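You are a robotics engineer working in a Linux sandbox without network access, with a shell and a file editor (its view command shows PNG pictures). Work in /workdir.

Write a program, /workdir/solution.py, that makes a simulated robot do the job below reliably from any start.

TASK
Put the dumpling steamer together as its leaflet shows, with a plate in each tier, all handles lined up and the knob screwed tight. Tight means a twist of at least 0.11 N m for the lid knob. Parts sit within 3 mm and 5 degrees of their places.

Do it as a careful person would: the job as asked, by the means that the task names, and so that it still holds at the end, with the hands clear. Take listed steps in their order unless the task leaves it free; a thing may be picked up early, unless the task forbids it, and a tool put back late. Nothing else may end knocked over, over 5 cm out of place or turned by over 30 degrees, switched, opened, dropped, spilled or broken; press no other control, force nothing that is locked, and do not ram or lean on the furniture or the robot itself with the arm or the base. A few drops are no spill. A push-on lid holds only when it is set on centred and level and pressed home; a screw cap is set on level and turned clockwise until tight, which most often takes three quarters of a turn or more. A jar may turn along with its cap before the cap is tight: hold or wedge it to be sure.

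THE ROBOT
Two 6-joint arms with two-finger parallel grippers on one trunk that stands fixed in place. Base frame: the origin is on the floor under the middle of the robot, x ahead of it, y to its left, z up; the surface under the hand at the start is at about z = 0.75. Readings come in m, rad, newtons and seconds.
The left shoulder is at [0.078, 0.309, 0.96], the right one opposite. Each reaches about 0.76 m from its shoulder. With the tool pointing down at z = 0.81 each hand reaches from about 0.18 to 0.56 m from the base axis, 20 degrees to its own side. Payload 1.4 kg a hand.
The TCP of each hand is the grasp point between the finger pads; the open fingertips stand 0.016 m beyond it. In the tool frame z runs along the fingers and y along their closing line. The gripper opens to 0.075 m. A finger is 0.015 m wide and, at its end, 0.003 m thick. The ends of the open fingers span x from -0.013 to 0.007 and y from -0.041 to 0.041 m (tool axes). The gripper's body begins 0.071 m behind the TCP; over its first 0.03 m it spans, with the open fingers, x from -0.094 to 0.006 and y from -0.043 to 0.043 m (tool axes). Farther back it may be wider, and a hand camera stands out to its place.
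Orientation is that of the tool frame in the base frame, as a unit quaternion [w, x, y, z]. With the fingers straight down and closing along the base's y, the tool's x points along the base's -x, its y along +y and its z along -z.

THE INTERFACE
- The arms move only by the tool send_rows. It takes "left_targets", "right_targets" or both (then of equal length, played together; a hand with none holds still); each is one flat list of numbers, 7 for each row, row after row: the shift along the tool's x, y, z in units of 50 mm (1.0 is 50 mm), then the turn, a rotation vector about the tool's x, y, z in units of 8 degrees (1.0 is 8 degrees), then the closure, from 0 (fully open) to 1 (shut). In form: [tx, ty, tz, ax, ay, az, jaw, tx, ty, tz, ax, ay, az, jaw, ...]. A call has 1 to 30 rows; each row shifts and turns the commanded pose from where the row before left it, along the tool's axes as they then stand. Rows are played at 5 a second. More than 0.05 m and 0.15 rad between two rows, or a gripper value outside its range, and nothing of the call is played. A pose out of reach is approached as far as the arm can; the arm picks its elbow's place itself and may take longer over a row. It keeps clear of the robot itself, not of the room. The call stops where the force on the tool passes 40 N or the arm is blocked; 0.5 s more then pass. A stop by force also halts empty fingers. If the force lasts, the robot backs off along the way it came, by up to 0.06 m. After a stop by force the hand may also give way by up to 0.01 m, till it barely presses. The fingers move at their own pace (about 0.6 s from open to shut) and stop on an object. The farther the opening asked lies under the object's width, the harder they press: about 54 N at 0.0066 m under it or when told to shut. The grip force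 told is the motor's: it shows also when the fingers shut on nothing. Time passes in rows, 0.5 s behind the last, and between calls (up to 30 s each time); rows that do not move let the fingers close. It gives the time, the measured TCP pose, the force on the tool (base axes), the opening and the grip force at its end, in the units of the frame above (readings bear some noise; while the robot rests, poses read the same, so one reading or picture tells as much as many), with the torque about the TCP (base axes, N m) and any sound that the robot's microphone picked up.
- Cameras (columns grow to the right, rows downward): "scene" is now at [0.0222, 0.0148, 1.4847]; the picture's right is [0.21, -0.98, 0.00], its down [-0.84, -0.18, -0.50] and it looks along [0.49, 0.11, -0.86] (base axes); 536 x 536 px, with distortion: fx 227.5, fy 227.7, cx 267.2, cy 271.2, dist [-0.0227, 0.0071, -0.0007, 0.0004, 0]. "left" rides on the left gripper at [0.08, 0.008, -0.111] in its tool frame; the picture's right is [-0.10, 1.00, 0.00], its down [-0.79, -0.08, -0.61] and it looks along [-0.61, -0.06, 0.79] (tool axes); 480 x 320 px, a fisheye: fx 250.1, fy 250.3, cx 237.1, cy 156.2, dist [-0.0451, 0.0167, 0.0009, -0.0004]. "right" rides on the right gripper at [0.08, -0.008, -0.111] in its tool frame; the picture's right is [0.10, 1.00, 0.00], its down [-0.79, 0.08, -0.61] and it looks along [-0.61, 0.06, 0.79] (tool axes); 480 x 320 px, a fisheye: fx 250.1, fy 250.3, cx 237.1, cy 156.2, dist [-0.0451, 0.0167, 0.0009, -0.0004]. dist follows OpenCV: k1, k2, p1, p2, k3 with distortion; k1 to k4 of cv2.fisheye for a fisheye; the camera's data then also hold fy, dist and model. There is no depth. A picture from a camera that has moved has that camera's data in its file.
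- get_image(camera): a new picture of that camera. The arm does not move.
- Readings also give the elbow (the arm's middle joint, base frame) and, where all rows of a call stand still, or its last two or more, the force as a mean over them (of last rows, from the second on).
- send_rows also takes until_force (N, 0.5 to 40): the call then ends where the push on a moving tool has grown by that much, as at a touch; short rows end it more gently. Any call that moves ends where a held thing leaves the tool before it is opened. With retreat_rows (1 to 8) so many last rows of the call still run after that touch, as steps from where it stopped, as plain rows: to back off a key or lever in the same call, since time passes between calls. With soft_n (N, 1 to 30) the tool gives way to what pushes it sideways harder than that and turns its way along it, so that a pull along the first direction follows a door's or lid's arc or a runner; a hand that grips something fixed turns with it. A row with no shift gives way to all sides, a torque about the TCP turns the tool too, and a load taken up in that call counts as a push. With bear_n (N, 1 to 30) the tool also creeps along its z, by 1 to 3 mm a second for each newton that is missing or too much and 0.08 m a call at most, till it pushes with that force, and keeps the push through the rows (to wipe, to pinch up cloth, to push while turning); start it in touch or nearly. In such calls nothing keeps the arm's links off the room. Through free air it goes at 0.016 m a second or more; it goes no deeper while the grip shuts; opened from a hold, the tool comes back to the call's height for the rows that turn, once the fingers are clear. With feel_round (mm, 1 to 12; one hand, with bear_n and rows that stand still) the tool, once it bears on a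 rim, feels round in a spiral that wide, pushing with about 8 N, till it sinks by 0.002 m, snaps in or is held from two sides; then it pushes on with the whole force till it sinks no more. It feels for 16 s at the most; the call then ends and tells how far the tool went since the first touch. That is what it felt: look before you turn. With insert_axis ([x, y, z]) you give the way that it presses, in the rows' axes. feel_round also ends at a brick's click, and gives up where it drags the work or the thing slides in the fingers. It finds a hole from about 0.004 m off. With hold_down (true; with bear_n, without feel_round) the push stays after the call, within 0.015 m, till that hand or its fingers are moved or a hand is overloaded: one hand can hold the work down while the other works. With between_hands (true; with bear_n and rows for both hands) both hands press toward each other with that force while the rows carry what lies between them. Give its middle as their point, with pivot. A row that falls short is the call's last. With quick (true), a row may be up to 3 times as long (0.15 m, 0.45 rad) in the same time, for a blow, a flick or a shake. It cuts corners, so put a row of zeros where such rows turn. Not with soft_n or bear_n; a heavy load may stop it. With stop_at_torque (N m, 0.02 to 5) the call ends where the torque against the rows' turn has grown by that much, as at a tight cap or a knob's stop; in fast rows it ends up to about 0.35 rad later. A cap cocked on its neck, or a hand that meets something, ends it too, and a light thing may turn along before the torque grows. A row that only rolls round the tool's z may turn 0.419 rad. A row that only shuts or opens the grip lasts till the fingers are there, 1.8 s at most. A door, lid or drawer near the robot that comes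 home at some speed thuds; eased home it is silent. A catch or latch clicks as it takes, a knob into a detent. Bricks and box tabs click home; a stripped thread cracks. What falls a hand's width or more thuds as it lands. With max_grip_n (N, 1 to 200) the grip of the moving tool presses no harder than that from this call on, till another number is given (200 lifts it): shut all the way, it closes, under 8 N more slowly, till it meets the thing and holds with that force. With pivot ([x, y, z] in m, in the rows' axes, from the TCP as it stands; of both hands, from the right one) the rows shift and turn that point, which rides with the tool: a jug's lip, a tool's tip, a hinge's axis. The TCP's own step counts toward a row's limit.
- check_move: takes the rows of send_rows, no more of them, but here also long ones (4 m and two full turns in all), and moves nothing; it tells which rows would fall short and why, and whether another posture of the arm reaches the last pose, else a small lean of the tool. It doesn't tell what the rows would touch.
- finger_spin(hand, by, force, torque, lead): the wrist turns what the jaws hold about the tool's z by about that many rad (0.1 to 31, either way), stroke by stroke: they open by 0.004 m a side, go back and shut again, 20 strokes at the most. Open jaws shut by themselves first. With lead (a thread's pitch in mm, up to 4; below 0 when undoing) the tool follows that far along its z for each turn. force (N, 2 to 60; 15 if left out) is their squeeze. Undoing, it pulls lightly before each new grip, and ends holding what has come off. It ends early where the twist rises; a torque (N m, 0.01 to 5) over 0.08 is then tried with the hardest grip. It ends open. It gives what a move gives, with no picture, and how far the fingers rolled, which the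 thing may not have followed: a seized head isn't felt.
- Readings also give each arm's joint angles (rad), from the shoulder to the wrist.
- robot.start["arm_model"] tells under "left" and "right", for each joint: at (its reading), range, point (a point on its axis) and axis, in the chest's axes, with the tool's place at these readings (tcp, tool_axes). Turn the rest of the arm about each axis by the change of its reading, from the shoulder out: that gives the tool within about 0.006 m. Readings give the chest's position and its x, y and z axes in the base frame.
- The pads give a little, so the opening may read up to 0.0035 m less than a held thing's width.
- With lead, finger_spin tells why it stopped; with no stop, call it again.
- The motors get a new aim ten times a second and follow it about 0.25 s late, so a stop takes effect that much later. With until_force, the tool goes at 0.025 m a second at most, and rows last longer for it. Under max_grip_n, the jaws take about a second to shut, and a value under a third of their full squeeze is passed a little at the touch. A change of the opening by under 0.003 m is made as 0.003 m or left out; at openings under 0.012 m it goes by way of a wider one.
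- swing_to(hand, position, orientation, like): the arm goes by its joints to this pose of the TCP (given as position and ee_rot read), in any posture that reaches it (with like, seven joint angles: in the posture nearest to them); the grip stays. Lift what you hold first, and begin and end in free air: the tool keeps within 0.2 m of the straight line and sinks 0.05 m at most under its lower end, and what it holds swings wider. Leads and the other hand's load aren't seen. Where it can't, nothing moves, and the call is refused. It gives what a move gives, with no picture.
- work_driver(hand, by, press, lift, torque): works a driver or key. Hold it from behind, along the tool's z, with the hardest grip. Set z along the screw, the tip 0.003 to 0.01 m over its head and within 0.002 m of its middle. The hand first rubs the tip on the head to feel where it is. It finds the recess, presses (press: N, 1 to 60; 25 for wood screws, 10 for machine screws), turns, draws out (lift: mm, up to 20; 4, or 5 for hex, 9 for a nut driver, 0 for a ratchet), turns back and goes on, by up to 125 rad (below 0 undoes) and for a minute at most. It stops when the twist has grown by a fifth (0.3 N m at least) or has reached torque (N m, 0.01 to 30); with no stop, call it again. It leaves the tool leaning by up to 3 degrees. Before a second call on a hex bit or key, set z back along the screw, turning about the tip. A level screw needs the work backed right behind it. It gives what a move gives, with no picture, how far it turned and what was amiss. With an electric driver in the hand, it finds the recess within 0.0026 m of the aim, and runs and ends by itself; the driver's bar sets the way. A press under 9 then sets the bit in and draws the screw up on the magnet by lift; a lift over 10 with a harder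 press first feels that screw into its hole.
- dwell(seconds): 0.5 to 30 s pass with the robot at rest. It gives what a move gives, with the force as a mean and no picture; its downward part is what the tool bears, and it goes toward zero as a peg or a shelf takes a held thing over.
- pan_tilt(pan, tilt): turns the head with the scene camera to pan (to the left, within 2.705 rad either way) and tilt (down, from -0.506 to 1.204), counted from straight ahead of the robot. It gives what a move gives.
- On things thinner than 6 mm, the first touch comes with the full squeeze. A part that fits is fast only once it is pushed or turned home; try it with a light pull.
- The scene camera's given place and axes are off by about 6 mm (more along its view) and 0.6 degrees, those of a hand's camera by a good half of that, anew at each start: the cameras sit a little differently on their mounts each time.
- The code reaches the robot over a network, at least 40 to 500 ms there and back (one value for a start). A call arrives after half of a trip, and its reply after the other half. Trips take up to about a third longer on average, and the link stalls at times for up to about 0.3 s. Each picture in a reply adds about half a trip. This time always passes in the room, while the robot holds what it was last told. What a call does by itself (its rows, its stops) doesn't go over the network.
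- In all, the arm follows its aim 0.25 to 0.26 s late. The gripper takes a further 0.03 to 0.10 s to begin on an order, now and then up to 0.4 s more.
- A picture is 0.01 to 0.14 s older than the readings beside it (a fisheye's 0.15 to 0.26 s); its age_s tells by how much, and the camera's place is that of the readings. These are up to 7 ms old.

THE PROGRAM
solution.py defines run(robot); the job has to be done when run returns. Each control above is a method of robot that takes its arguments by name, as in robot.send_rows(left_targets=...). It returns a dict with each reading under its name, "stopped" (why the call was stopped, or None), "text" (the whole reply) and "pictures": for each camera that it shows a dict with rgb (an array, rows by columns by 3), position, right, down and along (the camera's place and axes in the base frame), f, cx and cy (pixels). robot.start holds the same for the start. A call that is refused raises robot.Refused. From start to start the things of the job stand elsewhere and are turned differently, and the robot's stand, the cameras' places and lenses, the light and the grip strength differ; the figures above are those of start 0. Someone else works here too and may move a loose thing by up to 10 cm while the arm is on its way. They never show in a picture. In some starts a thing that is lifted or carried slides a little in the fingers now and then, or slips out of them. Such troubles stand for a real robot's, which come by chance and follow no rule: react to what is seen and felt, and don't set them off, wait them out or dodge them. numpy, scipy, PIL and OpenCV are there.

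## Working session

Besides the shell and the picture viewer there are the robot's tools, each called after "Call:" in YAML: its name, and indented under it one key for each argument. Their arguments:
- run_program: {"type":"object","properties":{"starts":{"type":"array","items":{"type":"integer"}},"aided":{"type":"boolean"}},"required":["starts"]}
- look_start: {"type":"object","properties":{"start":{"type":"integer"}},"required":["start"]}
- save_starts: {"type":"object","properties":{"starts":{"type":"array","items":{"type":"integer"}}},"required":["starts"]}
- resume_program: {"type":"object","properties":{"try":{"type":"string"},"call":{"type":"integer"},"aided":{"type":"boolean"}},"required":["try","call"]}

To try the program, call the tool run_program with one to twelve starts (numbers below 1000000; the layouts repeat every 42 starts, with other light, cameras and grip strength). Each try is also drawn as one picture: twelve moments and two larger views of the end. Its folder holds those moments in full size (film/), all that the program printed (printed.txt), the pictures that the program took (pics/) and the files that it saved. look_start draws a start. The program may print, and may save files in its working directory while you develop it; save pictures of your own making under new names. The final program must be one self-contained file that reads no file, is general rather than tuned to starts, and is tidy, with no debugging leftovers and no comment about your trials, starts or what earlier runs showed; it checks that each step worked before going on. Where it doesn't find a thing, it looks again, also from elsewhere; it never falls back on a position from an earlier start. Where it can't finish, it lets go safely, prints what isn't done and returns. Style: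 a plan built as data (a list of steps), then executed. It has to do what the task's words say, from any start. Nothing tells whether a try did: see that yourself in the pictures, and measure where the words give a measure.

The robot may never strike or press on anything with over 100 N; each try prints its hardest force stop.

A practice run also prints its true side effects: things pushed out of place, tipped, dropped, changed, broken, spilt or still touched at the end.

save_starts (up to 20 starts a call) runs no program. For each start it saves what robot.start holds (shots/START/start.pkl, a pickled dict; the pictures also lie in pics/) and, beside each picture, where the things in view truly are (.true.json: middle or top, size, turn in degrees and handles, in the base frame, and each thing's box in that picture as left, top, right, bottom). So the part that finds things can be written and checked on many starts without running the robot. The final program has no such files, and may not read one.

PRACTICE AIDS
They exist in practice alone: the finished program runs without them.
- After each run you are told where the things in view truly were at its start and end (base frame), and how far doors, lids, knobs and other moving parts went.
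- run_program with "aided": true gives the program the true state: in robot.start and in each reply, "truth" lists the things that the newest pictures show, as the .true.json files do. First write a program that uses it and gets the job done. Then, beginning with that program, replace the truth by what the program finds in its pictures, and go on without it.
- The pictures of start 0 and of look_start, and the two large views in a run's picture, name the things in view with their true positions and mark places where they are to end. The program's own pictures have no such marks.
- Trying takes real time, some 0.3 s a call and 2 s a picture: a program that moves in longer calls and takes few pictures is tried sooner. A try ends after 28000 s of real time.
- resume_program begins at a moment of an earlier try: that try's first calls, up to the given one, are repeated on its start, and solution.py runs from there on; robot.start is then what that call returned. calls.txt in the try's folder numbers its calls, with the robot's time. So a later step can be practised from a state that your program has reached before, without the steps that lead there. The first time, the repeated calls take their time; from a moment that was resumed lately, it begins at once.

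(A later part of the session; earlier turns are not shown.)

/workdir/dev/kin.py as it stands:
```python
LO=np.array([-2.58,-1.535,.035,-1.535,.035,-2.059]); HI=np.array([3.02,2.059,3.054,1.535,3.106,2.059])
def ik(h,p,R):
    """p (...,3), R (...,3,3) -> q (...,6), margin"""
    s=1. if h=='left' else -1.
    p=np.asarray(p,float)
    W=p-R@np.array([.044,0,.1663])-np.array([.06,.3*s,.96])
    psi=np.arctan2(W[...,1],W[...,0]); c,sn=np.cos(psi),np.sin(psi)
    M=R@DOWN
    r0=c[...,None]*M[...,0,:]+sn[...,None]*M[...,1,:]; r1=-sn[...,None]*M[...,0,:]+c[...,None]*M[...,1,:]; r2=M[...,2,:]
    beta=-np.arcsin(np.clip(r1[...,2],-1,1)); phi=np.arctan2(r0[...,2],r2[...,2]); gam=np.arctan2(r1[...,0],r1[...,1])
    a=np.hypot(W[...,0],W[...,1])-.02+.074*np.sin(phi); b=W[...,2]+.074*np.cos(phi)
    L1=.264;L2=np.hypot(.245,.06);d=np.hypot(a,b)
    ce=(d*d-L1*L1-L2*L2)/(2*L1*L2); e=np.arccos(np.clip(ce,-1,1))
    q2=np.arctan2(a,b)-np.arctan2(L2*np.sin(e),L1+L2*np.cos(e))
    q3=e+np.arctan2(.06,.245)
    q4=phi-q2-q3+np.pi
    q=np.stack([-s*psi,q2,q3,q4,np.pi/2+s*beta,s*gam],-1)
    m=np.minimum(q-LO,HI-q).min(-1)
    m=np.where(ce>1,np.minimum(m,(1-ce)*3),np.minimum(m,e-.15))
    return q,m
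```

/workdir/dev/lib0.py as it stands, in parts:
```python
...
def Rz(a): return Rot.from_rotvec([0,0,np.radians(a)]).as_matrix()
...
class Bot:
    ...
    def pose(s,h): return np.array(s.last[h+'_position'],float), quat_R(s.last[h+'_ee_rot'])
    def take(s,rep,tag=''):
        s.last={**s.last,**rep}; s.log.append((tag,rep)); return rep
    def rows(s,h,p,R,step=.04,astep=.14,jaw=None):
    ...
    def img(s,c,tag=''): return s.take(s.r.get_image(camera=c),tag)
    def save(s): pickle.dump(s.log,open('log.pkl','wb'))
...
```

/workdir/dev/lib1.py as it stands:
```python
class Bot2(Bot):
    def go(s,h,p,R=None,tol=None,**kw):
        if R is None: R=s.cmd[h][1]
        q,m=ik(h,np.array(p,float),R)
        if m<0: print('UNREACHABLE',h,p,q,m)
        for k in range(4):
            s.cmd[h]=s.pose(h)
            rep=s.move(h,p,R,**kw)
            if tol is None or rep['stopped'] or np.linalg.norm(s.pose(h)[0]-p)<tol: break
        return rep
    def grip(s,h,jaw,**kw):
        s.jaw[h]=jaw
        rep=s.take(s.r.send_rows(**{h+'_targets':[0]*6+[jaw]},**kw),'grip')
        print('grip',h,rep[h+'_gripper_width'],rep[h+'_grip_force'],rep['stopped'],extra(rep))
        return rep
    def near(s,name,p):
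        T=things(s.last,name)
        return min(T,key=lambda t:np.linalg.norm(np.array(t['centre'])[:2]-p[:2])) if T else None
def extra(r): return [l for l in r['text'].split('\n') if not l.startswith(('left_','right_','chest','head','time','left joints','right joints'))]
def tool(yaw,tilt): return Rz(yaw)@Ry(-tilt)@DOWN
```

View /tmp/a.png

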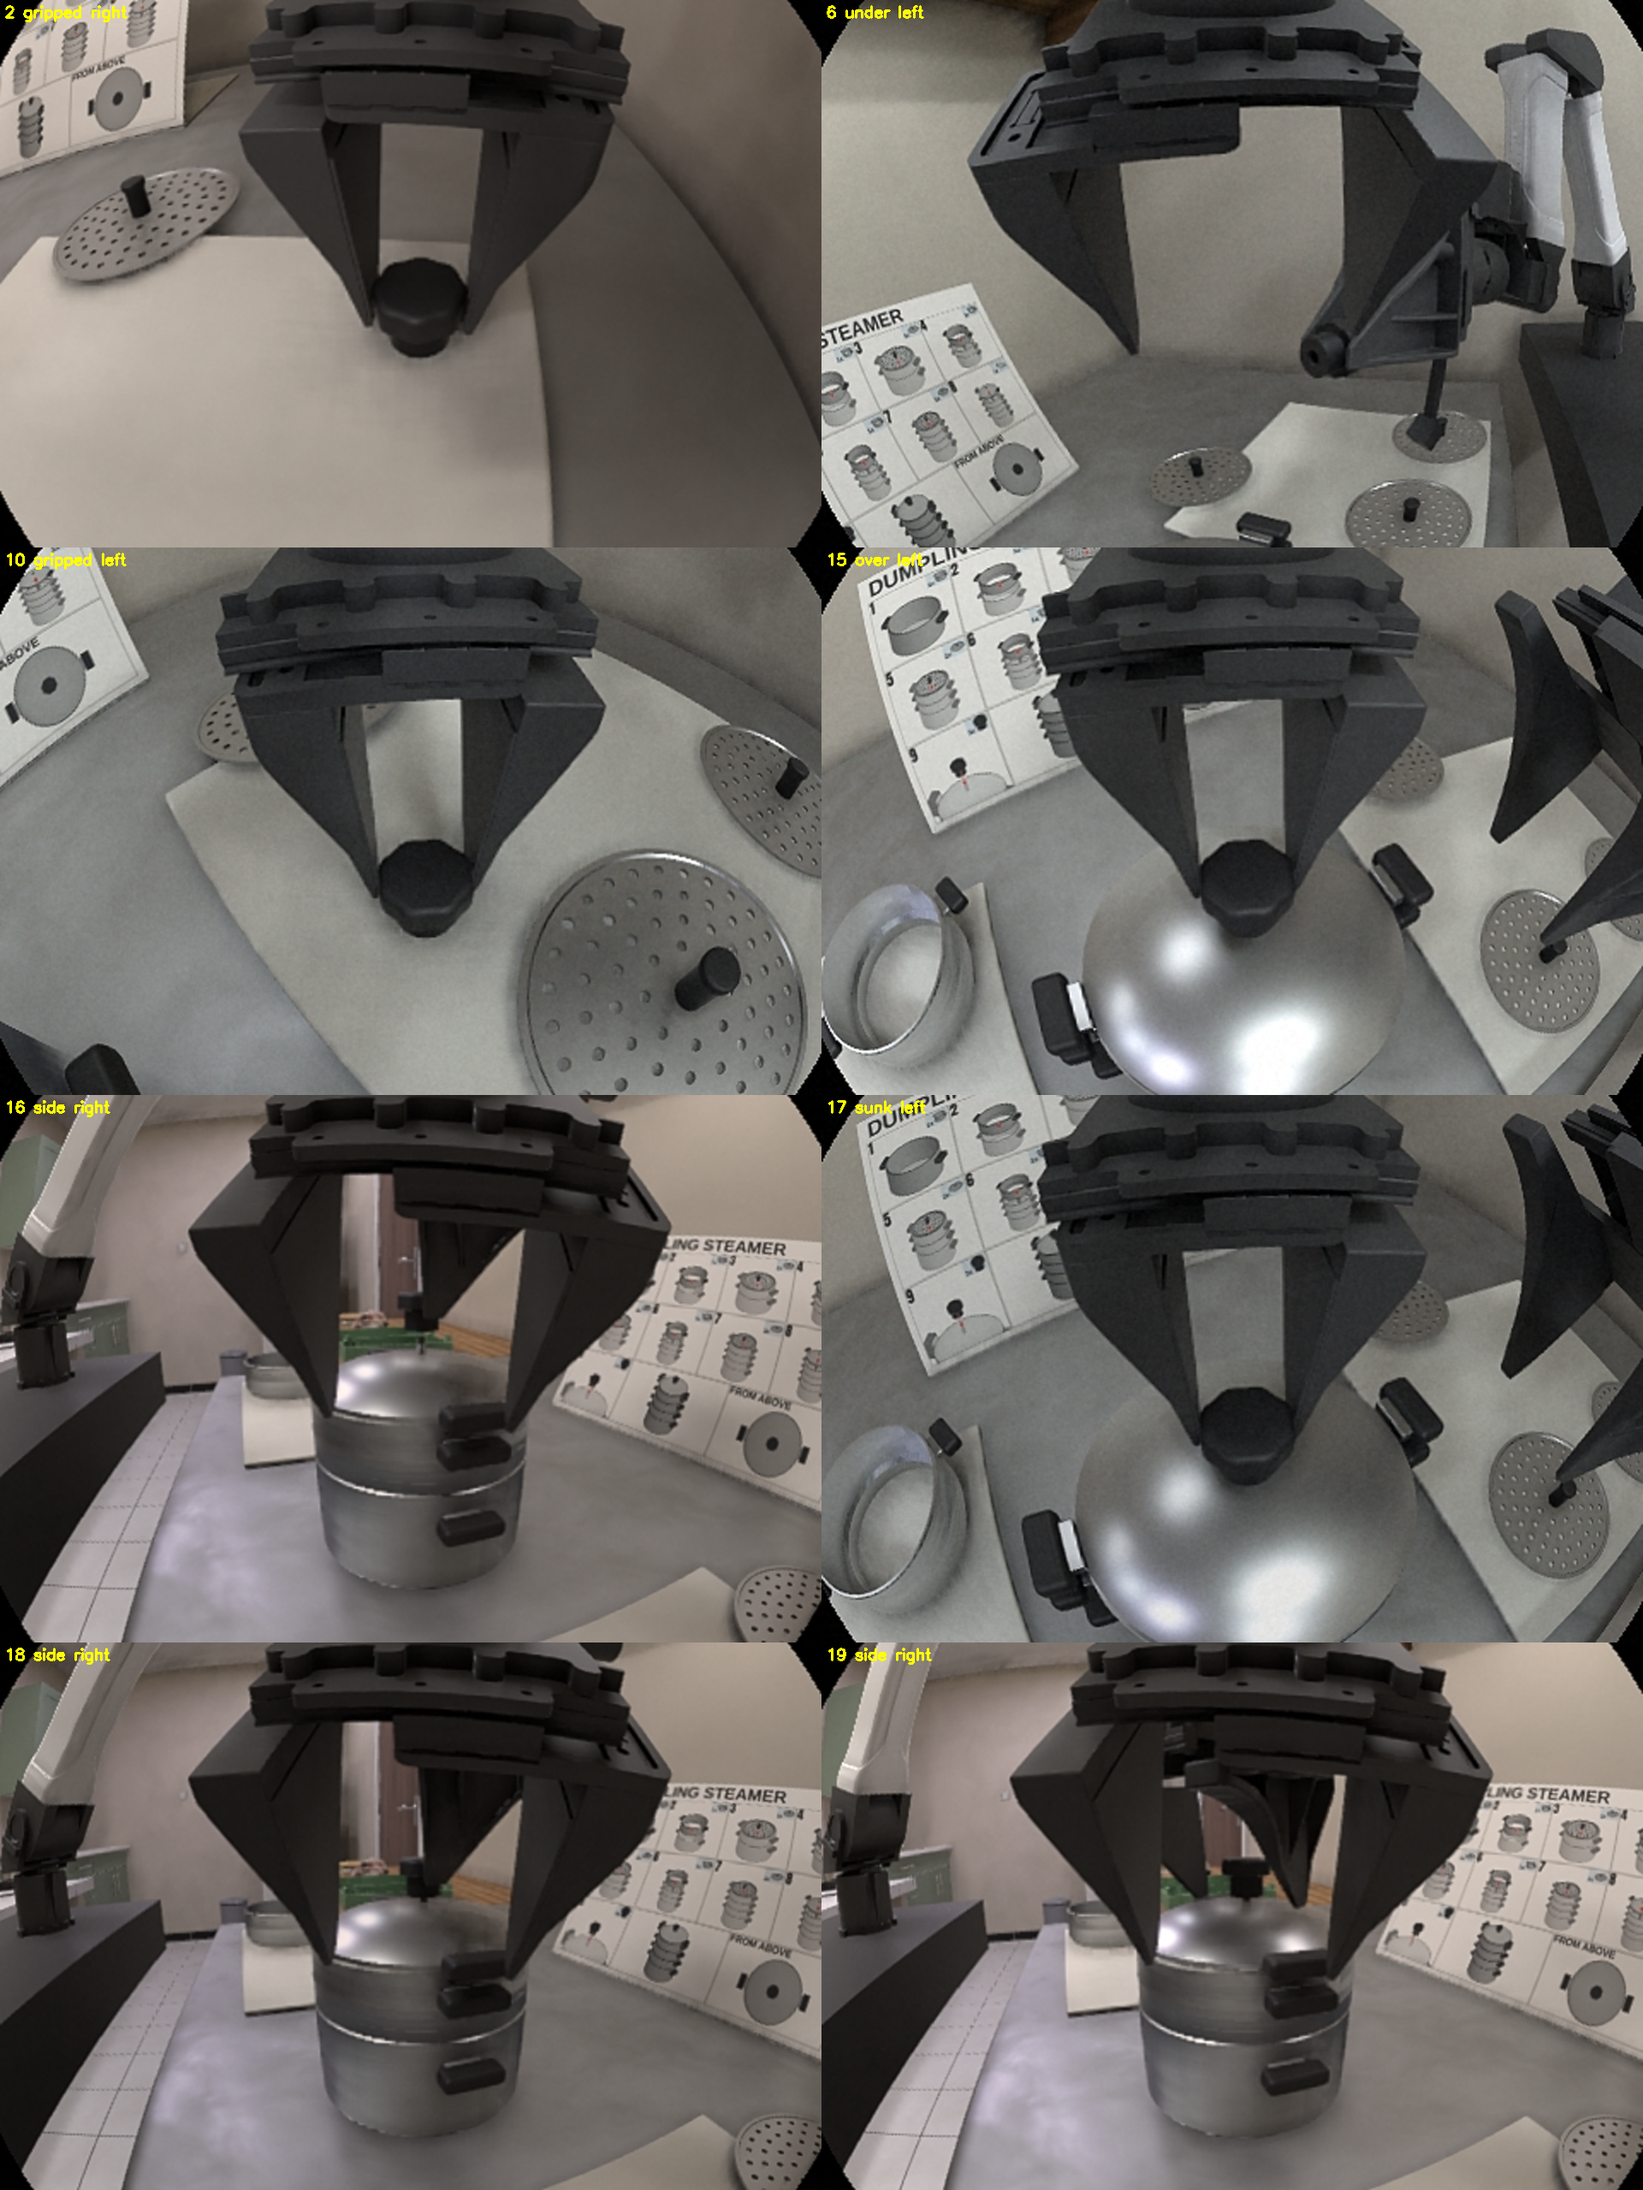

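```bash
cd /workdir; tail -14 runs/005_start0/calls.txt; cat > dev/e4.py <<'EOF'
def run(robot):
    b=Bot2(robot)
    def kn(tag=''): 
        t=b.near('knob',[0,0]); l=b.near('steamer lid',[0,0]); p=b.near('pot',[0,0]); print('  ',tag,'knob',t and (t['centre'],t['yaw'],t['tilt']),'lid',l and (l['centre'],l['yaw'],l['tilt']),'pot',p and p['yaw'],'T',b.last['left_ft_torque'],'F',b.last['left_contact_force'],b.last['left_position'],b.last['left_gripper_width'],b.last['left_grip_force'],extra(b.last)); return t
    def turn(deg,c,n,**kw):
        p,R=b.pose('left'); b.cmd['left']=(p,R); rows=[]
        for i in range(1,n+1):
            Q=Rz(deg*i/n); rows+=b.rows('left',c+Q@(p-c),Q@R)
        b.take(robot.send_rows(left_targets=[float(x) for r in rows for x in r],**kw))
    try:
        b.jaw['left']=1
        b.img('right'); kn()
        p,R=b.pose('left'); c=p+[-.007,-.0005,0]
        for s in range(12):
            for j in range(3):
                turn(-15,c,3); kn('turn')
            b.grip('left',.4); kn('open')
            turn(45,c,7); b.go('left',p,R,tol=.0015,tag='fix'); kn('back')
            b.grip('left',1,max_grip_n=20)
        b.img('right')
    finally:
        b.save()
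EOF
cat dev/lib0.py dev/kin.py dev/lib1.py dev/e4.py > solution.py
```

```text
213 208.5 s send_rows
214 209.6 s send_rows
215 209.7 s get_image
216 210.0 s get_image
217 279.9 s finger_spin
218 280.1 s get_image
219 316.6 s finger_spin
220 316.7 s get_image
221 384.0 s finger_spin
222 384.2 s get_image
223 391.0 s finger_spin
224 391.1 s get_image
225 393.4 s finger_spin
226 393.6 s get_image
```

Call:
resume_program:
  try: "005_start0"
  call: 216
  aided: true

```text
start 0: the program ran to its end; ended at 341 s after 87 calls; force stops 0; side effects: st knob is still touched; picture: runs/006_start0/film.png
truly, at the start (base frame, m): steamer pot middle [0.407, 0.154, 0.785], turned -91.0 degrees; steamer tier middle [0.346, 0.393, 0.784], turned -59.0 degrees; perforated plate middle [0.316, -0.077, 0.77], turned 172.0 degrees; steamer tier middle [0.516, 0.403, 0.784], turned -59.0 degrees; perforated plate middle [0.575, -0.093, 0.768], turned 76.0 degrees; steamer tier middle [0.334, 0.582, 0.784], turned -59.0 degrees; perforated plate middle [0.296, -0.248, 0.77], turned -2.0 degrees; steamer lid middle [0.504, 0.593, 0.78], turned -59.0 degrees; lid knob middle [0.486, -0.266, 0.77], turned 155.0 degrees; plate board middle [0.389, -0.143, 0.754], turned -94.0 degrees; tier board middle [0.425, 0.493, 0.754], turned -87.0 degrees
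truly, at the end (base frame, m): steamer pot middle [0.407, 0.154, 0.785], turned -91.0 degrees; steamer tier middle [0.408, 0.154, 0.836], turned -95.0 degrees; perforated plate middle [0.316, -0.077, 0.77], turned 172.0 degrees; steamer tier middle [0.516, 0.403, 0.784], turned -59.0 degrees; perforated plate middle [0.575, -0.093, 0.768], turned 76.0 degrees; steamer tier middle [0.334, 0.582, 0.784], turned -59.0 degrees; perforated plate middle [0.296, -0.248, 0.77], turned -2.0 degrees; steamer lid middle [0.409, 0.153, 0.874], turned -130.0 degrees; lid knob middle [0.409, 0.153, 0.899], turned 35.0 degrees; plate board middle [0.389, -0.143, 0.754], turned -94.0 degrees; tier board middle [0.425, 0.493, 0.754], turned -87.0 degrees; steamer leaflet middle [0.81, 0.182, 0.883], turned -84.0 degrees
-0.2  0.   0.2] F [-7.9, 0.5, -1.0] w 0.0447 stop None []
fix left t 318.2 cmd [0.4145 0.1551 0.9098] err mm [-0.4  0.2  0.4] rot [ 0.1 -0.   0.2] F [-2.5, 0.8, -0.6] w 0.0447 stop None []
   back knob ([0.41, 0.153, 0.899], 123.0, 0) lid ([0.41, 0.153, 0.874], -125.0, 0) pot -91.0 T [-0.04, -0.01, -0.01] F [-2.5, 0.8, -0.6] [0.4141, 0.1553, 0.9102] 0.0447 0.0 []
grip left 0.0309 16.1 None []
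   turn knob ([0.41, 0.154, 0.899], 109.0, 0) lid ([0.41, 0.154, 0.874], -127.0, 0) pot -91.0 T [-0.03, -0.11, 0.14] F [-6.8, 3.7, 0.3] [0.4141, 0.1547, 0.9102] 0.0309 16.3 []
   turn knob ([0.41, 0.153, 0.9], 94.0, 1) lid ([0.41, 0.153, 0.875], -128.0, 1) pot -91.0 T [0.02, 0.1, 0.09] F [7.5, -3.3, 1.8] [0.414, 0.1536, 0.9108] 0.0309 15.9 []
   turn knob ([0.409, 0.153, 0.9], 79.0, 1) lid ([0.409, 0.153, 0.875], -128.0, 1) pot -91.0 T [-0.14, 0.21, 0.12] F [9.4, -3.3, 2.4] [0.4123, 0.1521, 0.911] 0.0309 16.0 []
grip left 0.045 0.1 None []
   open knob ([0.41, 0.153, 0.899], 79.0, 0) lid ([0.41, 0.153, 0.874], -128.0, 0) pot -91.0 T [0.02, 0.08, 0.01] F [-2.2, 0.5, 0.3] [0.4122, 0.1521, 0.9106] 0.045 0.1 []
fix left t 328.3 cmd [0.4145 0.1551 0.9098] err mm [0.5 0.4 0.9] rot [0.  0.  0.5] F [-0.6, 0.9, -0.3] w 0.045 stop None []
   back knob ([0.41, 0.153, 0.899], 79.0, 0) lid ([0.41, 0.153, 0.874], -128.0, 0) pot -91.0 T [-0.02, 0.0, -0.02] F [-0.6, 0.9, -0.3] [0.415, 0.1555, 0.9107] 0.045 0.1 []
grip left 0.0307 15.8 None []
   turn knob ([0.41, 0.154, 0.899], 65.0, 0) lid ([0.41, 0.154, 0.874], -130.0, 0) pot -91.0 T [-0.13, -0.04, 0.11] F [7.1, -2.2, 2.2] [0.4142, 0.1552, 0.9108] 0.0307 16.7 []
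   turn knob ([0.409, 0.154, 0.899], 50.0, 0) lid ([0.41, 0.154, 0.874], -130.0, 0) pot -91.0 T [-0.26, 0.07, 0.02] F [-7.5, 5.6, -0.2] [0.4134, 0.1543, 0.9105] 0.0307 16.3 []
   turn knob ([0.409, 0.153, 0.899], 35.0, 1) lid ([0.409, 0.153, 0.875], -130.0, 1) pot -91.0 T [-0.15, 0.15, 0.06] F [2.3, -0.8, 1.6] [0.4124, 0.1531, 0.9107] 0.0307 16.5 []
grip left 0.0447 0.1 None []
   open knob ([0.409, 0.154, 0.899], 35.0, 0) lid ([0.409, 0.154, 0.874], -130.0, 0) pot -91.0 T [-0.07, 0.07, 0.0] F [0.6, 1.6, 1.1] [0.4128, 0.1521, 0.9086] 0.0447 0.1 []
fix left t 338.6 cmd [0.4145 0.1551 0.9098] err mm [ 0.5 -0.1  0.5] rot [-0.4 -0.1 -0. ] F [0.5, -1.3, 1.4] w 0.0447 stop None []
   back knob ([0.409, 0.154, 0.899], 35.0, 0) lid ([0.409, 0.154, 0.874], -130.0, 0) pot -91.0 T [0.03, 0.0, -0.03] F [0.5, -1.3, 1.4] [0.415, 0.155, 0.9103] 0.0447 0.0 []
grip left 0.0309 16.6 None []
```

```bash
cd /workdir; cat $(ls -d runs/* | tail -1)/printed.txt | cut -c1-420 | grep -v -E '^(step|pre|down|fix|away|show|obs|over|up|via|lift|grip) '
```

```text
    knob ([0.406, 0.155, 0.9], -157.0, 0) lid ([0.406, 0.155, 0.874], -92.0, 0) pot -91.0 T [-0.02, -0.12, -0.04] F [-10.4, 4.4, -3.8] [0.4145, 0.1551, 0.9098] 0.0304 16.3 ['taken']
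   turn knob ([0.408, 0.156, 0.9], -171.0, 0) lid ([0.408, 0.156, 0.874], -96.0, 0) pot -91.0 T [-0.06, 0.13, 0.07] F [8.1, -3.9, 2.6] [0.4161, 0.1551, 0.9101] 0.0304 16.4 []
   turn knob ([0.408, 0.154, 0.901], 173.0, 1) lid ([0.409, 0.155, 0.875], -97.0, 1) pot -91.0 T [-0.07, 0.03, -0.07] F [-6.2, 3.1, -0.1] [0.4151, 0.1529, 0.9101] 0.0304 15.9 []
   turn knob ([0.409, 0.154, 0.901], 159.0, 1) lid ([0.409, 0.154, 0.875], -97.0, 1) pot -91.0 T [-0.08, -0.06, 0.14] F [-8.7, 4.4, -2.5] [0.4134, 0.1502, 0.9102] 0.0304 16.4 []
   open knob ([0.409, 0.154, 0.9], 159.0, 0) lid ([0.409, 0.154, 0.874], -97.0, 0) pot -91.0 T [-0.01, 0.01, 0.04] F [0.9, 0.7, 0.5] [0.4141, 0.1494, 0.9101] 0.0452 0.0 []
   back knob ([0.409, 0.154, 0.9], 159.0, 0) lid ([0.409, 0.154, 0.874], -97.0, 0) pot -91.0 T [-0.03, 0.0, -0.02] F [0.2, -2.0, 0.6] [0.4152, 0.1558, 0.9103] 0.0452 0.1 []
   turn knob ([0.409, 0.155, 0.9], 144.0, 0) lid ([0.409, 0.155, 0.874], -99.0, 0) pot -91.0 T [-0.06, 0.02, 0.04] F [9.5, -3.6, 2.8] [0.4144, 0.1559, 0.9091] 0.0309 16.1 []
   turn knob ([0.409, 0.154, 0.901], 129.0, 1) lid ([0.409, 0.155, 0.875], -99.0, 1) pot -91.0 T [-0.11, 0.06, 0.04] F [2.2, -1.2, 0.1] [0.4135, 0.1542, 0.9091] 0.0309 16.2 []
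   turn knob ([0.409, 0.154, 0.901], 115.0, 1) lid ([0.409, 0.154, 0.875], -100.0, 1) pot -91.0 T [-0.12, 0.02, 0.04] F [3.0, -0.7, 1.9] [0.4125, 0.1532, 0.9094] 0.0309 16.6 []
   open knob ([0.409, 0.155, 0.9], 115.0, 0) lid ([0.409, 0.155, 0.874], -100.0, 0) pot -91.0 T [-0.01, 0.1, 0.06] F [-0.7, 0.5, -0.7] [0.4128, 0.1534, 0.9094] 0.045 0.0 []
   back knob ([0.409, 0.155, 0.9], 115.0, 0) lid ([0.409, 0.155, 0.874], -100.0, 0) pot -91.0 T [0.0, -0.02, -0.02] F [0.6, 0.1, 0.4] [0.4145, 0.1549, 0.9091] 0.045 0.1 []
   turn knob ([0.409, 0.153, 0.9], 101.0, 0) lid ([0.409, 0.153, 0.875], -103.0, 0) pot -91.0 T [-0.05, 0.0, 0.12] F [6.8, -3.4, 1.9] [0.4147, 0.1535, 0.9099] 0.0307 16.4 []
   turn knob ([0.409, 0.152, 0.901], 86.0, 1) lid ([0.409, 0.153, 0.875], -104.0, 1) pot -91.0 T [-0.1, 0.2, 0.1] F [10.6, -4.4, 2.8] [0.4134, 0.1521, 0.9104] 0.0307 16.0 []
   turn knob ([0.409, 0.152, 0.901], 71.0, 1) lid ([0.409, 0.153, 0.875], -104.0, 1) pot -91.0 T [-0.11, 0.28, -0.03] F [9.4, -2.0, 3.3] [0.4123, 0.1516, 0.9102] 0.0307 16.2 []
   open knob ([0.409, 0.153, 0.9], 71.0, 0) lid ([0.409, 0.153, 0.874], -104.0, 0) pot -91.0 T [0.0, 0.05, 0.03] F [1.6, 0.1, 0.1] [0.4123, 0.1516, 0.9097] 0.0447 0.1 []
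   back knob ([0.409, 0.153, 0.9], 71.0, 0) lid ([0.409, 0.153, 0.874], -104.0, 0) pot -91.0 T [-0.01, -0.05, 0.01] F [-3.4, 0.2, -2.1] [0.4143, 0.1554, 0.9097] 0.0447 0.0 []
   turn knob ([0.41, 0.154, 0.9], 56.0, 0) lid ([0.41, 0.154, 0.874], -107.0, 0) pot -91.0 T [-0.04, -0.07, 0.05] F [-10.9, 2.9, -0.7] [0.4151, 0.1559, 0.909] 0.0309 16.4 []
   turn knob ([0.41, 0.153, 0.9], 42.0, 1) lid ([0.41, 0.153, 0.875], -107.0, 1) pot -91.0 T [-0.09, 0.15, 0.11] F [7.1, -3.7, 2.3] [0.4143, 0.1535, 0.9098] 0.0309 16.5 []
   turn knob ([0.409, 0.152, 0.901], 27.0, 1) lid ([0.41, 0.153, 0.875], -107.0, 1) pot -91.0 T [0.0, 0.1, 0.09] F [5.4, -2.7, 0.6] [0.4131, 0.1528, 0.9098] 0.0309 16.5 []
   open knob ([0.409, 0.153, 0.9], 27.0, 0) lid ([0.409, 0.153, 0.874], -107.0, 0) pot -91.0 T [-0.02, 0.05, 0.07] F [-0.1, 0.1, -0.1] [0.4129, 0.1518, 0.9092] 0.045 0.1 []
   back knob ([0.409, 0.153, 0.9], 27.0, 0) lid ([0.409, 0.153, 0.874], -107.0, 0) pot -91.0 T [0.0, -0.01, 0.01] F [-2.4, 1.0, 0.0] [0.4148, 0.156, 0.9096] 0.045 0.0 []
   turn knob ([0.41, 0.154, 0.9], 13.0, 0) lid ([0.41, 0.154, 0.874], -108.0, 0) pot -91.0 T [-0.06, 0.03, 0.04] F [9.4, -4.0, 1.4] [0.4153, 0.1543, 0.9099] 0.0307 16.3 []
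   turn knob ([0.41, 0.153, 0.9], -2.0, 1) lid ([0.41, 0.153, 0.875], -109.0, 1) pot -91.0 T [-0.18, 0.15, 0.06] F [10.2, -3.0, 2.9] [0.414, 0.1525, 0.9104] 0.0307 16.1 []
   turn knob ([0.409, 0.153, 0.901], -17.0, 1) lid ([0.41, 0.153, 0.875], -109.0, 1) pot -91.0 T [-0.02, 0.0, 0.14] F [-5.0, 3.2, 0.3] [0.4128, 0.1518, 0.91] 0.0307 16.7 []
   open knob ([0.41, 0.153, 0.9], -17.0, 0) lid ([0.41, 0.153, 0.874], -108.0, 0) pot -91.0 T [-0.01, 0.04, 0.02] F [1.5, -0.2, 0.6] [0.4128, 0.1519, 0.9101] 0.0447 0.1 []
   back knob ([0.41, 0.153, 0.9], -17.0, 0) lid ([0.41, 0.153, 0.874], -108.0, 0) pot -91.0 T [0.02, 0.0, 0.02] F [-0.7, -0.1, -0.2] [0.4139, 0.1545, 0.9098] 0.0447 0.0 []
   turn knob ([0.41, 0.153, 0.9], -31.0, 0) lid ([0.41, 0.153, 0.874], -111.0, 0) pot -91.0 T [-0.06, 0.06, 0.04] F [3.4, -0.9, 1.0] [0.4139, 0.1541, 0.9092] 0.0309 15.9 []
   turn knob ([0.409, 0.152, 0.9], -46.0, 1) lid ([0.41, 0.153, 0.875], -111.0, 1) pot -91.0 T [-0.15, -0.02, 0.03] F [-4.0, 3.8, 0.1] [0.4133, 0.1531, 0.9095] 0.0309 15.7 []
   turn knob ([0.409, 0.152, 0.901], -61.0, 1) lid ([0.409, 0.152, 0.876], -111.0, 1) pot -91.0 T [-0.1, -0.05, 0.0] F [-10.3, 5.2, 0.3] [0.412, 0.1528, 0.9096] 0.0309 16.2 []
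   open knob ([0.409, 0.153, 0.899], -61.0, 0) lid ([0.409, 0.153, 0.874], -111.0, 0) pot -91.0 T [0.02, 0.05, -0.03] F [-0.8, 0.7, -0.4] [0.4125, 0.1519, 0.9097] 0.045 0.0 []
   back knob ([0.409, 0.153, 0.899], -61.0, 0) lid ([0.409, 0.153, 0.874], -111.0, 0) pot -91.0 T [0.05, 0.04, 0.01] F [8.9, -4.1, 0.9] [0.415, 0.1548, 0.9098] 0.045 0.1 []
   turn knob ([0.41, 0.154, 0.9], -75.0, 0) lid ([0.41, 0.154, 0.874], -113.0, 0) pot -91.0 T [0.01, -0.09, 0.13] F [-7.3, 1.3, 0.5] [0.4139, 0.1555, 0.9085] 0.0309 16.3 []
   turn knob ([0.409, 0.153, 0.9], -90.0, 0) lid ([0.409, 0.153, 0.874], -114.0, 0) pot -91.0 T [-0.03, 0.13, 0.07] F [3.9, -0.8, 1.4] [0.413, 0.1538, 0.9089] 0.0309 15.5 []
   turn knob ([0.409, 0.153, 0.9], -105.0, 1) lid ([0.409, 0.153, 0.875], -114.0, 1) pot -91.0 T [-0.06, 0.01, 0.1] F [-8.3, 2.8, -0.1] [0.4119, 0.1535, 0.9087] 0.0309 16.3 []
   open knob ([0.409, 0.153, 0.899], -105.0, 0) lid ([0.409, 0.153, 0.874], -114.0, 0) pot -91.0 T [-0.02, 0.05, 0.06] F [-0.6, 1.4, -1.6] [0.4116, 0.1527, 0.9092] 0.0447 0.1 []
   back knob ([0.409, 0.153, 0.899], -105.0, 0) lid ([0.409, 0.153, 0.874], -114.0, 0) pot -91.0 T [0.03, 0.01, 0.0] F [-2.6, 0.6, -0.1] [0.4142, 0.1542, 0.9097] 0.0447 0.0 []
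   turn knob ([0.409, 0.154, 0.899], -119.0, 0) lid ([0.409, 0.154, 0.874], -118.0, 0) pot -91.0 T [-0.03, 0.1, 0.06] F [1.0, -0.2, -0.2] [0.4143, 0.1543, 0.9096] 0.0307 16.0 []
   turn knob ([0.409, 0.153, 0.9], -133.0, 1) lid ([0.409, 0.153, 0.875], -118.0, 1) pot -91.0 T [-0.14, 0.2, 0.05] F [10.2, -4.6, 3.3] [0.4136, 0.153, 0.9103] 0.0307 16.5 []
   turn knob ([0.409, 0.152, 0.901], -149.0, 1) lid ([0.409, 0.152, 0.875], -119.0, 1) pot -91.0 T [-0.04, 0.14, 0.05] F [9.2, -4.9, 2.2] [0.4123, 0.1513, 0.9104] 0.0307 16.2 []
   open knob ([0.409, 0.153, 0.899], -149.0, 0) lid ([0.409, 0.153, 0.874], -118.0, 0) pot -91.0 T [-0.02, 0.05, 0.03] F [2.0, 0.0, 0.5] [0.4127, 0.151, 0.9095] 0.0447 0.2 []
   back knob ([0.409, 0.153, 0.899], -149.0, 0) lid ([0.409, 0.153, 0.874], -118.0, 0) pot -91.0 T [-0.11, -0.03, 0.07] F [-10.5, 2.9, -2.7] [0.4143, 0.1554, 0.9089] 0.0447 0.1 []
   turn knob ([0.41, 0.154, 0.899], -162.0, 0) lid ([0.41, 0.154, 0.874], -121.0, 0) pot -91.0 T [-0.16, -0.02, 0.12] F [4.1, -1.4, 1.3] [0.4141, 0.1553, 0.9088] 0.0309 16.5 []
   turn knob ([0.41, 0.154, 0.9], -178.0, 1) lid ([0.41, 0.154, 0.875], -121.0, 1) pot -91.0 T [-0.13, -0.02, 0.0] F [-0.9, 0.4, 0.5] [0.4137, 0.1541, 0.9088] 0.0309 16.3 []
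   turn knob ([0.409, 0.153, 0.9], 167.0, 1) lid ([0.41, 0.153, 0.875], -122.0, 1) pot -91.0 T [-0.24, 0.07, 0.04] F [-6.0, 3.9, 0.3] [0.412, 0.1527, 0.9089] 0.0309 16.4 []
   open knob ([0.41, 0.153, 0.899], 167.0, 0) lid ([0.41, 0.153, 0.874], -122.0, 0) pot -91.0 T [-0.04, 0.02, 0.03] F [-1.7, 0.8, -0.6] [0.413, 0.1523, 0.908] 0.045 0.1 []
   back knob ([0.41, 0.153, 0.899], 167.0, 0) lid ([0.41, 0.153, 0.874], -122.0, 0) pot -91.0 T [0.05, 0.07, -0.05] F [9.4, -3.6, 1.2] [0.4139, 0.1552, 0.9091] 0.045 0.0 []
   turn knob ([0.41, 0.154, 0.899], 153.0, 0) lid ([0.41, 0.154, 0.874], -124.0, 0) pot -91.0 T [-0.1, 0.05, 0.06] F [3.1, -0.2, 0.9] [0.4138, 0.1551, 0.9088] 0.0307 16.2 []
   turn knob ([0.41, 0.153, 0.9], 139.0, 1) lid ([0.41, 0.153, 0.875], -124.0, 0) pot -91.0 T [-0.1, -0.01, 0.12] F [0.8, 0.6, 0.0] [0.4132, 0.1546, 0.9087] 0.0307 16.5 []
   turn knob ([0.41, 0.153, 0.9], 124.0, 1) lid ([0.41, 0.153, 0.875], -125.0, 1) pot -91.0 T [-0.26, 0.24, 0.14] F [9.2, -2.9, 3.6] [0.4123, 0.1534, 0.9091] 0.0307 16.3 []
   open knob ([0.41, 0.153, 0.899], 123.0, 0) lid ([0.41, 0.153, 0.874], -125.0, 0) pot -91.0 T [-0.05, 0.03, 0.04] F [2.5, -1.5, 0.7] [0.4127, 0.1534, 0.9086] 0.0447 0.0 []
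   back knob ([0.41, 0.153, 0.899], 123.0, 0) lid ([0.41, 0.153, 0.874], -125.0, 0) pot -91.0 T [-0.04, -0.01, -0.01] F [-2.5, 0.8, -0.6] [0.4141, 0.1553, 0.9102] 0.0447 0.0 []
   turn knob ([0.41, 0.154, 0.899], 109.0, 0) lid ([0.41, 0.154, 0.874], -127.0, 0) pot -91.0 T [-0.03, -0.11, 0.14] F [-6.8, 3.7, 0.3] [0.4141, 0.1547, 0.9102] 0.0309 16.3 []
   turn knob ([0.41, 0.153, 0.9], 94.0, 1) lid ([0.41, 0.153, 0.875], -128.0, 1) pot -91.0 T [0.02, 0.1, 0.09] F [7.5, -3.3, 1.8] [0.414, 0.1536, 0.9108] 0.0309 15.9 []
   turn knob ([0.409, 0.153, 0.9], 79.0, 1) lid ([0.409, 0.153, 0.875], -128.0, 1) pot -91.0 T [-0.14, 0.21, 0.12] F [9.4, -3.3, 2.4] [0.4123, 0.1521, 0.911] 0.0309 16.0 []
   open knob ([0.41, 0.153, 0.899], 79.0, 0) lid ([0.41, 0.153, 0.874], -128.0, 0) pot -91.0 T [0.02, 0.08, 0.01] F [-2.2, 0.5, 0.3] [0.4122, 0.1521, 0.9106] 0.045 0.1 []
   back knob ([0.41, 0.153, 0.899], 79.0, 0) lid ([0.41, 0.153, 0.874], -128.0, 0) pot -91.0 T [-0.02, 0.0, -0.02] F [-0.6, 0.9, -0.3] [0.415, 0.1555, 0.9107] 0.045 0.1 []
   turn knob ([0.41, 0.154, 0.899], 65.0, 0) lid ([0.41, 0.154, 0.874], -130.0, 0) pot -91.0 T [-0.13, -0.04, 0.11] F [7.1, -2.2, 2.2] [0.4142, 0.1552, 0.9108] 0.0307 16.7 []
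   turn knob ([0.409, 0.154, 0.899], 50.0, 0) lid ([0.41, 0.154, 0.874], -130.0, 0) pot -91.0 T [-0.26, 0.07, 0.02] F [-7.5, 5.6, -0.2] [0.4134, 0.1543, 0.9105] 0.0307 16.3 []
   turn knob ([0.409, 0.153, 0.899], 35.0, 1) lid ([0.409, 0.153, 0.875], -130.0, 1) pot -91.0 T [-0.15, 0.15, 0.06] F [2.3, -0.8, 1.6] [0.4124, 0.1531, 0.9107] 0.0307 16.5 []
   open knob ([0.409, 0.154, 0.899], 35.0, 0) lid ([0.409, 0.154, 0.874], -130.0, 0) pot -91.0 T [-0.07, 0.07, 0.0] F [0.6, 1.6, 1.1] [0.4128, 0.1521, 0.9086] 0.0447 0.1 []
   back knob ([0.409, 0.154, 0.899], 35.0, 0) lid ([0.409, 0.154, 0.874], -130.0, 0) pot -91.0 T [0.03, 0.0, -0.03] F [0.5, -1.3, 1.4] [0.415, 0.155, 0.9103] 0.0447 0.0 []
```

```bash
cd /workdir; tail -2 runs/006_start0/calls.txt; python3 - <<'EOF'
s=open('dev/e4.py').read()
s=s.replace("""            for j in range(3):
                turn(-15,c,3); kn('turn')
            b.grip('left',.4); kn('open')
            turn(45,c,7); b.go('left',p,R,tol=.0015,tag='fix'); kn('back')""","""            turn(-45,c,7); kn('turn')
            b.grip('left',.4)
            turn(45,c,7); b.go('left',p,R,tag='fix')""").replace('range(12)','range(22)').replace("[-.007,-.0005,0]","[-.0055,-.0015,0]")
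open('dev/e4b.py','w').write(s)
EOF
cat dev/lib0.py dev/kin.py dev/lib1.py dev/e4b.py > solution.py
```

```text
302 340.5 s send_rows
303 340.7 s get_image
```

Call:
resume_program:
  try: "006_start0"
  call: 303
  aided: true

```text
start 0: the program ran to its end; ended at 527 s after 112 calls; force stops 0; side effects: st knob is still touched; picture: runs/007_start0/film.png
truly, at the start (base frame, m): steamer pot middle [0.407, 0.154, 0.785], turned -91.0 degrees; steamer tier middle [0.346, 0.393, 0.784], turned -59.0 degrees; perforated plate middle [0.316, -0.077, 0.77], turned 172.0 degrees; steamer tier middle [0.516, 0.403, 0.784], turned -59.0 degrees; perforated plate middle [0.575, -0.093, 0.768], turned 76.0 degrees; steamer tier middle [0.334, 0.582, 0.784], turned -59.0 degrees; perforated plate middle [0.296, -0.248, 0.77], turned -2.0 degrees; steamer lid middle [0.504, 0.593, 0.78], turned -59.0 degrees; lid knob middle [0.486, -0.266, 0.77], turned 155.0 degrees; plate board middle [0.389, -0.143, 0.754], turned -94.0 degrees; tier board middle [0.425, 0.493, 0.754], turned -87.0 degrees
truly, at the end (base frame, m): steamer pot middle [0.407, 0.154, 0.785], turned -92.0 degrees; steamer tier middle [0.408, 0.155, 0.836], turned -97.0 degrees; perforated plate middle [0.316, -0.077, 0.77], turned 172.0 degrees; steamer tier middle [0.516, 0.403, 0.784], turned -59.0 degrees; perforated plate middle [0.575, -0.093, 0.768], turned 76.0 degrees; steamer tier middle [0.334, 0.582, 0.784], turned -59.0 degrees; perforated plate middle [0.296, -0.248, 0.77], turned -2.0 degrees; steamer lid middle [0.409, 0.154, 0.874], turned -179.0 degrees; lid knob middle [0.409, 0.154, 0.896], turned 146.0 degrees; plate board middle [0.389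, -0.143, 0.754], turned -94.0 degrees; tier board middle [0.425, 0.493, 0.754], turned -87.0 degrees; steamer leaflet middle [0.81, 0.182, 0.883], turned -84.0 degrees
) lid ([0.41, 0.155, 0.875], -161.0, 1) pot -92.0 T [-0.2, 0.25, -0.03] F [8.9, -3.1, 2.5] [0.4127, 0.1535, 0.9115] 0.0307 16.3 []
grip left 0.0447 0.2 None []
fix left t 474.0 cmd [0.4156 0.1563 0.9104] err mm [ 1.1 -0.4  0.2] rot [-0.3 -0.4  0.2] F [-0.1, 0.1, 0.7] w 0.0447 stop None []
grip left 0.0307 15.6 None []
   turn knob ([0.409, 0.155, 0.898], 7.0, 1) lid ([0.409, 0.155, 0.875], -164.0, 1) pot -92.0 T [-0.02, 0.2, 0.09] F [10.3, -4.1, 2.3] [0.4132, 0.154, 0.9107] 0.0307 16.3 []
grip left 0.0447 0.1 None []
fix left t 482.0 cmd [0.4156 0.1563 0.9104] err mm [ 0.1 -0.1 -0.8] rot [-0.2 -0.3  0.2] F [-1.2, 0.2, -0.5] w 0.0447 stop None []
grip left 0.0307 15.8 None []
   turn knob ([0.41, 0.154, 0.897], -37.0, 1) lid ([0.41, 0.155, 0.875], -165.0, 1) pot -92.0 T [-0.12, 0.12, 0.12] F [8.8, -3.9, 2.0] [0.4133, 0.1532, 0.9115] 0.0307 16.1 []
grip left 0.0447 0.1 None []
fix left t 490.1 cmd [0.4156 0.1563 0.9104] err mm [-0.1  0.6  0.6] rot [-0.2 -0.2  0.2] F [-11.4, 2.7, -2.7] w 0.0447 stop None []
grip left 0.0309 16.4 None []
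   turn knob ([0.409, 0.155, 0.897], -81.0, 1) lid ([0.41, 0.155, 0.875], -166.0, 1) pot -92.0 T [-0.13, 0.15, 0.1] F [4.8, -0.9, 4.0] [0.4128, 0.1532, 0.911] 0.0309 16.2 []
grip left 0.045 0.2 None []
fix left t 498.4 cmd [0.4156 0.1563 0.9104] err mm [-0.3  0.6 -0.1] rot [-0.1 -0.1  0.1] F [-4.3, 0.2, -0.2] w 0.045 stop None []
grip left 0.0307 16.4 None []
   turn knob ([0.41, 0.154, 0.897], -125.0, 1) lid ([0.41, 0.155, 0.875], -169.0, 1) pot -92.0 T [-0.09, 0.07, 0.04] F [3.6, -0.3, 1.8] [0.413, 0.1539, 0.9099] 0.0307 15.8 []
grip left 0.0447 0.2 None []
fix left t 506.5 cmd [0.4156 0.1563 0.9104] err mm [-0.5  0.8 -1. ] rot [0. 0. 0.] F [-11.7, 2.9, -1.2] w 0.0447 stop None []
grip left 0.0309 16.2 None []
   turn knob ([0.409, 0.154, 0.898], -170.0, 1) lid ([0.41, 0.155, 0.876], -177.0, 1) pot -92.0 T [-0.02, -0.09, 0.1] F [-8.4, 4.3, -1.4] [0.4123, 0.1552, 0.9099] 0.0309 15.9 []
grip left 0.045 0.0 None []
fix left t 515.9 cmd [0.4156 0.1563 0.9104] err mm [ 0.4  0.  -0.7] rot [0.  0.1 0.1] F [-10.6, 3.9, -2.0] w 0.045 stop None []
grip left 0.0307 16.4 None []
   turn knob ([0.41, 0.155, 0.897], 146.0, 1) lid ([0.41, 0.155, 0.875], -179.0, 1) pot -92.0 T [-0.05, 0.2, 0.07] F [9.7, -5.7, 3.1] [0.414, 0.1535, 0.9108] 0.0307 16.3 []
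grip left 0.0447 0.0 None []
fix left t 524.6 cmd [0.4156 0.1563 0.9104] err mm [ 0.4  0.  -0.9] rot [-0.1 -0.1  0.1] F [-11.3, 3.8, -2.6] w 0.0447 stop None []
grip left 0.0307 15.8 None []
```

```bash
cd /workdir; cat $(ls -d runs/* | tail -1)/printed.txt | cut -c1-420 | grep -v -E '^(step|pre|down|fix|away|show|obs|over|up|via|lift|grip) '
```

```text
    knob ([0.409, 0.153, 0.899], 35.0, 0) lid ([0.409, 0.153, 0.874], -130.0, 0) pot -91.0 T [-0.04, -0.01, -0.06] F [4.4, -2.9, -0.1] [0.4156, 0.1563, 0.9104] 0.0309 16.3 ['taken']
   turn knob ([0.409, 0.153, 0.9], -9.0, 1) lid ([0.409, 0.154, 0.875], -131.0, 1) pot -91.0 T [-0.06, 0.11, 0.1] F [1.5, -1.9, 1.6] [0.4126, 0.1533, 0.9104] 0.0309 16.4 []
   turn knob ([0.409, 0.154, 0.899], -53.0, 1) lid ([0.409, 0.155, 0.875], -132.0, 1) pot -91.0 T [-0.14, 0.05, 0.07] F [4.5, -2.0, 2.1] [0.4125, 0.1532, 0.9093] 0.0307 15.7 []
   turn knob ([0.409, 0.154, 0.899], -97.0, 1) lid ([0.409, 0.154, 0.875], -135.0, 1) pot -91.0 T [-0.18, 0.08, 0.03] F [-3.2, 2.1, -0.6] [0.4125, 0.1536, 0.9091] 0.0309 16.6 []
   turn knob ([0.41, 0.154, 0.899], -141.0, 0) lid ([0.41, 0.154, 0.874], -140.0, 0) pot -91.0 T [-0.07, 0.02, 0.13] F [0.5, 0.4, 0.4] [0.4139, 0.1526, 0.91] 0.0307 16.0 []
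   turn knob ([0.409, 0.155, 0.899], 175.0, 1) lid ([0.41, 0.155, 0.875], -141.0, 1) pot -91.0 T [-0.09, 0.08, 0.02] F [4.8, -2.3, 0.9] [0.4134, 0.1527, 0.9102] 0.0307 16.5 []
   turn knob ([0.409, 0.155, 0.899], 131.0, 1) lid ([0.41, 0.155, 0.875], -143.0, 1) pot -92.0 T [-0.29, 0.18, -0.03] F [-6.1, 4.3, -0.4] [0.4131, 0.1533, 0.9122] 0.0307 16.2 []
   turn knob ([0.409, 0.155, 0.899], 87.0, 1) lid ([0.41, 0.155, 0.875], -144.0, 1) pot -92.0 T [-0.03, 0.0, 0.09] F [-9.4, 3.8, -0.3] [0.4137, 0.1544, 0.9105] 0.0307 16.4 []
   turn knob ([0.409, 0.155, 0.898], 43.0, 1) lid ([0.41, 0.155, 0.875], -145.0, 0) pot -92.0 T [-0.09, 0.21, 0.08] F [6.5, -2.1, 2.8] [0.4127, 0.1539, 0.9103] 0.0309 16.6 []
   turn knob ([0.409, 0.154, 0.899], -1.0, 1) lid ([0.41, 0.154, 0.876], -146.0, 1) pot -92.0 T [-0.17, 0.12, 0.01] F [4.2, 0.4, 0.1] [0.4126, 0.1532, 0.9106] 0.0307 15.4 []
   turn knob ([0.41, 0.154, 0.898], -45.0, 1) lid ([0.41, 0.155, 0.875], -149.0, 1) pot -92.0 T [-0.07, 0.1, 0.03] F [3.6, -1.1, 3.7] [0.4135, 0.1527, 0.909] 0.0307 16.4 []
   turn knob ([0.409, 0.154, 0.898], -89.0, 1) lid ([0.41, 0.155, 0.875], -151.0, 0) pot -92.0 T [-0.04, 0.15, 0.05] F [6.4, -2.5, 3.3] [0.4126, 0.1538, 0.911] 0.0307 16.0 []
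   turn knob ([0.409, 0.154, 0.898], -133.0, 1) lid ([0.41, 0.155, 0.875], -153.0, 1) pot -92.0 T [-0.27, 0.23, 0.11] F [-1.2, 3.8, 1.6] [0.413, 0.1535, 0.911] 0.0309 16.0 []
   turn knob ([0.41, 0.155, 0.898], -177.0, 1) lid ([0.41, 0.155, 0.875], -156.0, 1) pot -92.0 T [-0.08, 0.06, 0.06] F [2.5, -1.2, 1.2] [0.4133, 0.1543, 0.9101] 0.0307 16.0 []
   turn knob ([0.41, 0.155, 0.898], 138.0, 1) lid ([0.41, 0.155, 0.875], -158.0, 1) pot -92.0 T [-0.1, 0.21, 0.07] F [9.2, -4.0, 3.2] [0.4128, 0.1541, 0.9104] 0.0309 16.1 []
   turn knob ([0.409, 0.155, 0.898], 94.0, 1) lid ([0.409, 0.155, 0.875], -160.0, 1) pot -92.0 T [0.0, 0.19, 0.11] F [9.0, -4.5, 2.5] [0.4136, 0.1544, 0.912] 0.0307 16.2 []
   turn knob ([0.409, 0.155, 0.898], 50.0, 1) lid ([0.41, 0.155, 0.875], -161.0, 1) pot -92.0 T [-0.2, 0.25, -0.03] F [8.9, -3.1, 2.5] [0.4127, 0.1535, 0.9115] 0.0307 16.3 []
   turn knob ([0.409, 0.155, 0.898], 7.0, 1) lid ([0.409, 0.155, 0.875], -164.0, 1) pot -92.0 T [-0.02, 0.2, 0.09] F [10.3, -4.1, 2.3] [0.4132, 0.154, 0.9107] 0.0307 16.3 []
   turn knob ([0.41, 0.154, 0.897], -37.0, 1) lid ([0.41, 0.155, 0.875], -165.0, 1) pot -92.0 T [-0.12, 0.12, 0.12] F [8.8, -3.9, 2.0] [0.4133, 0.1532, 0.9115] 0.0307 16.1 []
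   turn knob ([0.409, 0.155, 0.897], -81.0, 1) lid ([0.41, 0.155, 0.875], -166.0, 1) pot -92.0 T [-0.13, 0.15, 0.1] F [4.8, -0.9, 4.0] [0.4128, 0.1532, 0.911] 0.0309 16.2 []
   turn knob ([0.41, 0.154, 0.897], -125.0, 1) lid ([0.41, 0.155, 0.875], -169.0, 1) pot -92.0 T [-0.09, 0.07, 0.04] F [3.6, -0.3, 1.8] [0.413, 0.1539, 0.9099] 0.0307 15.8 []
   turn knob ([0.409, 0.154, 0.898], -170.0, 1) lid ([0.41, 0.155, 0.876], -177.0, 1) pot -92.0 T [-0.02, -0.09, 0.1] F [-8.4, 4.3, -1.4] [0.4123, 0.1552, 0.9099] 0.0309 15.9 []
   turn knob ([0.41, 0.155, 0.897], 146.0, 1) lid ([0.41, 0.155, 0.875], -179.0, 1) pot -92.0 T [-0.05, 0.2, 0.07] F [9.7, -5.7, 3.1] [0.414, 0.1535, 0.9108] 0.0307 16.3 []
```

```bash
cd /workdir; tail -1 runs/007_start0/calls.txt; sed -i 's/range(22)/range(7)/' dev/e4b.py; cat dev/lib0.py dev/kin.py dev/lib1.py dev/e4b.py > solution.py
```

```text
415 526.6 s get_image
```

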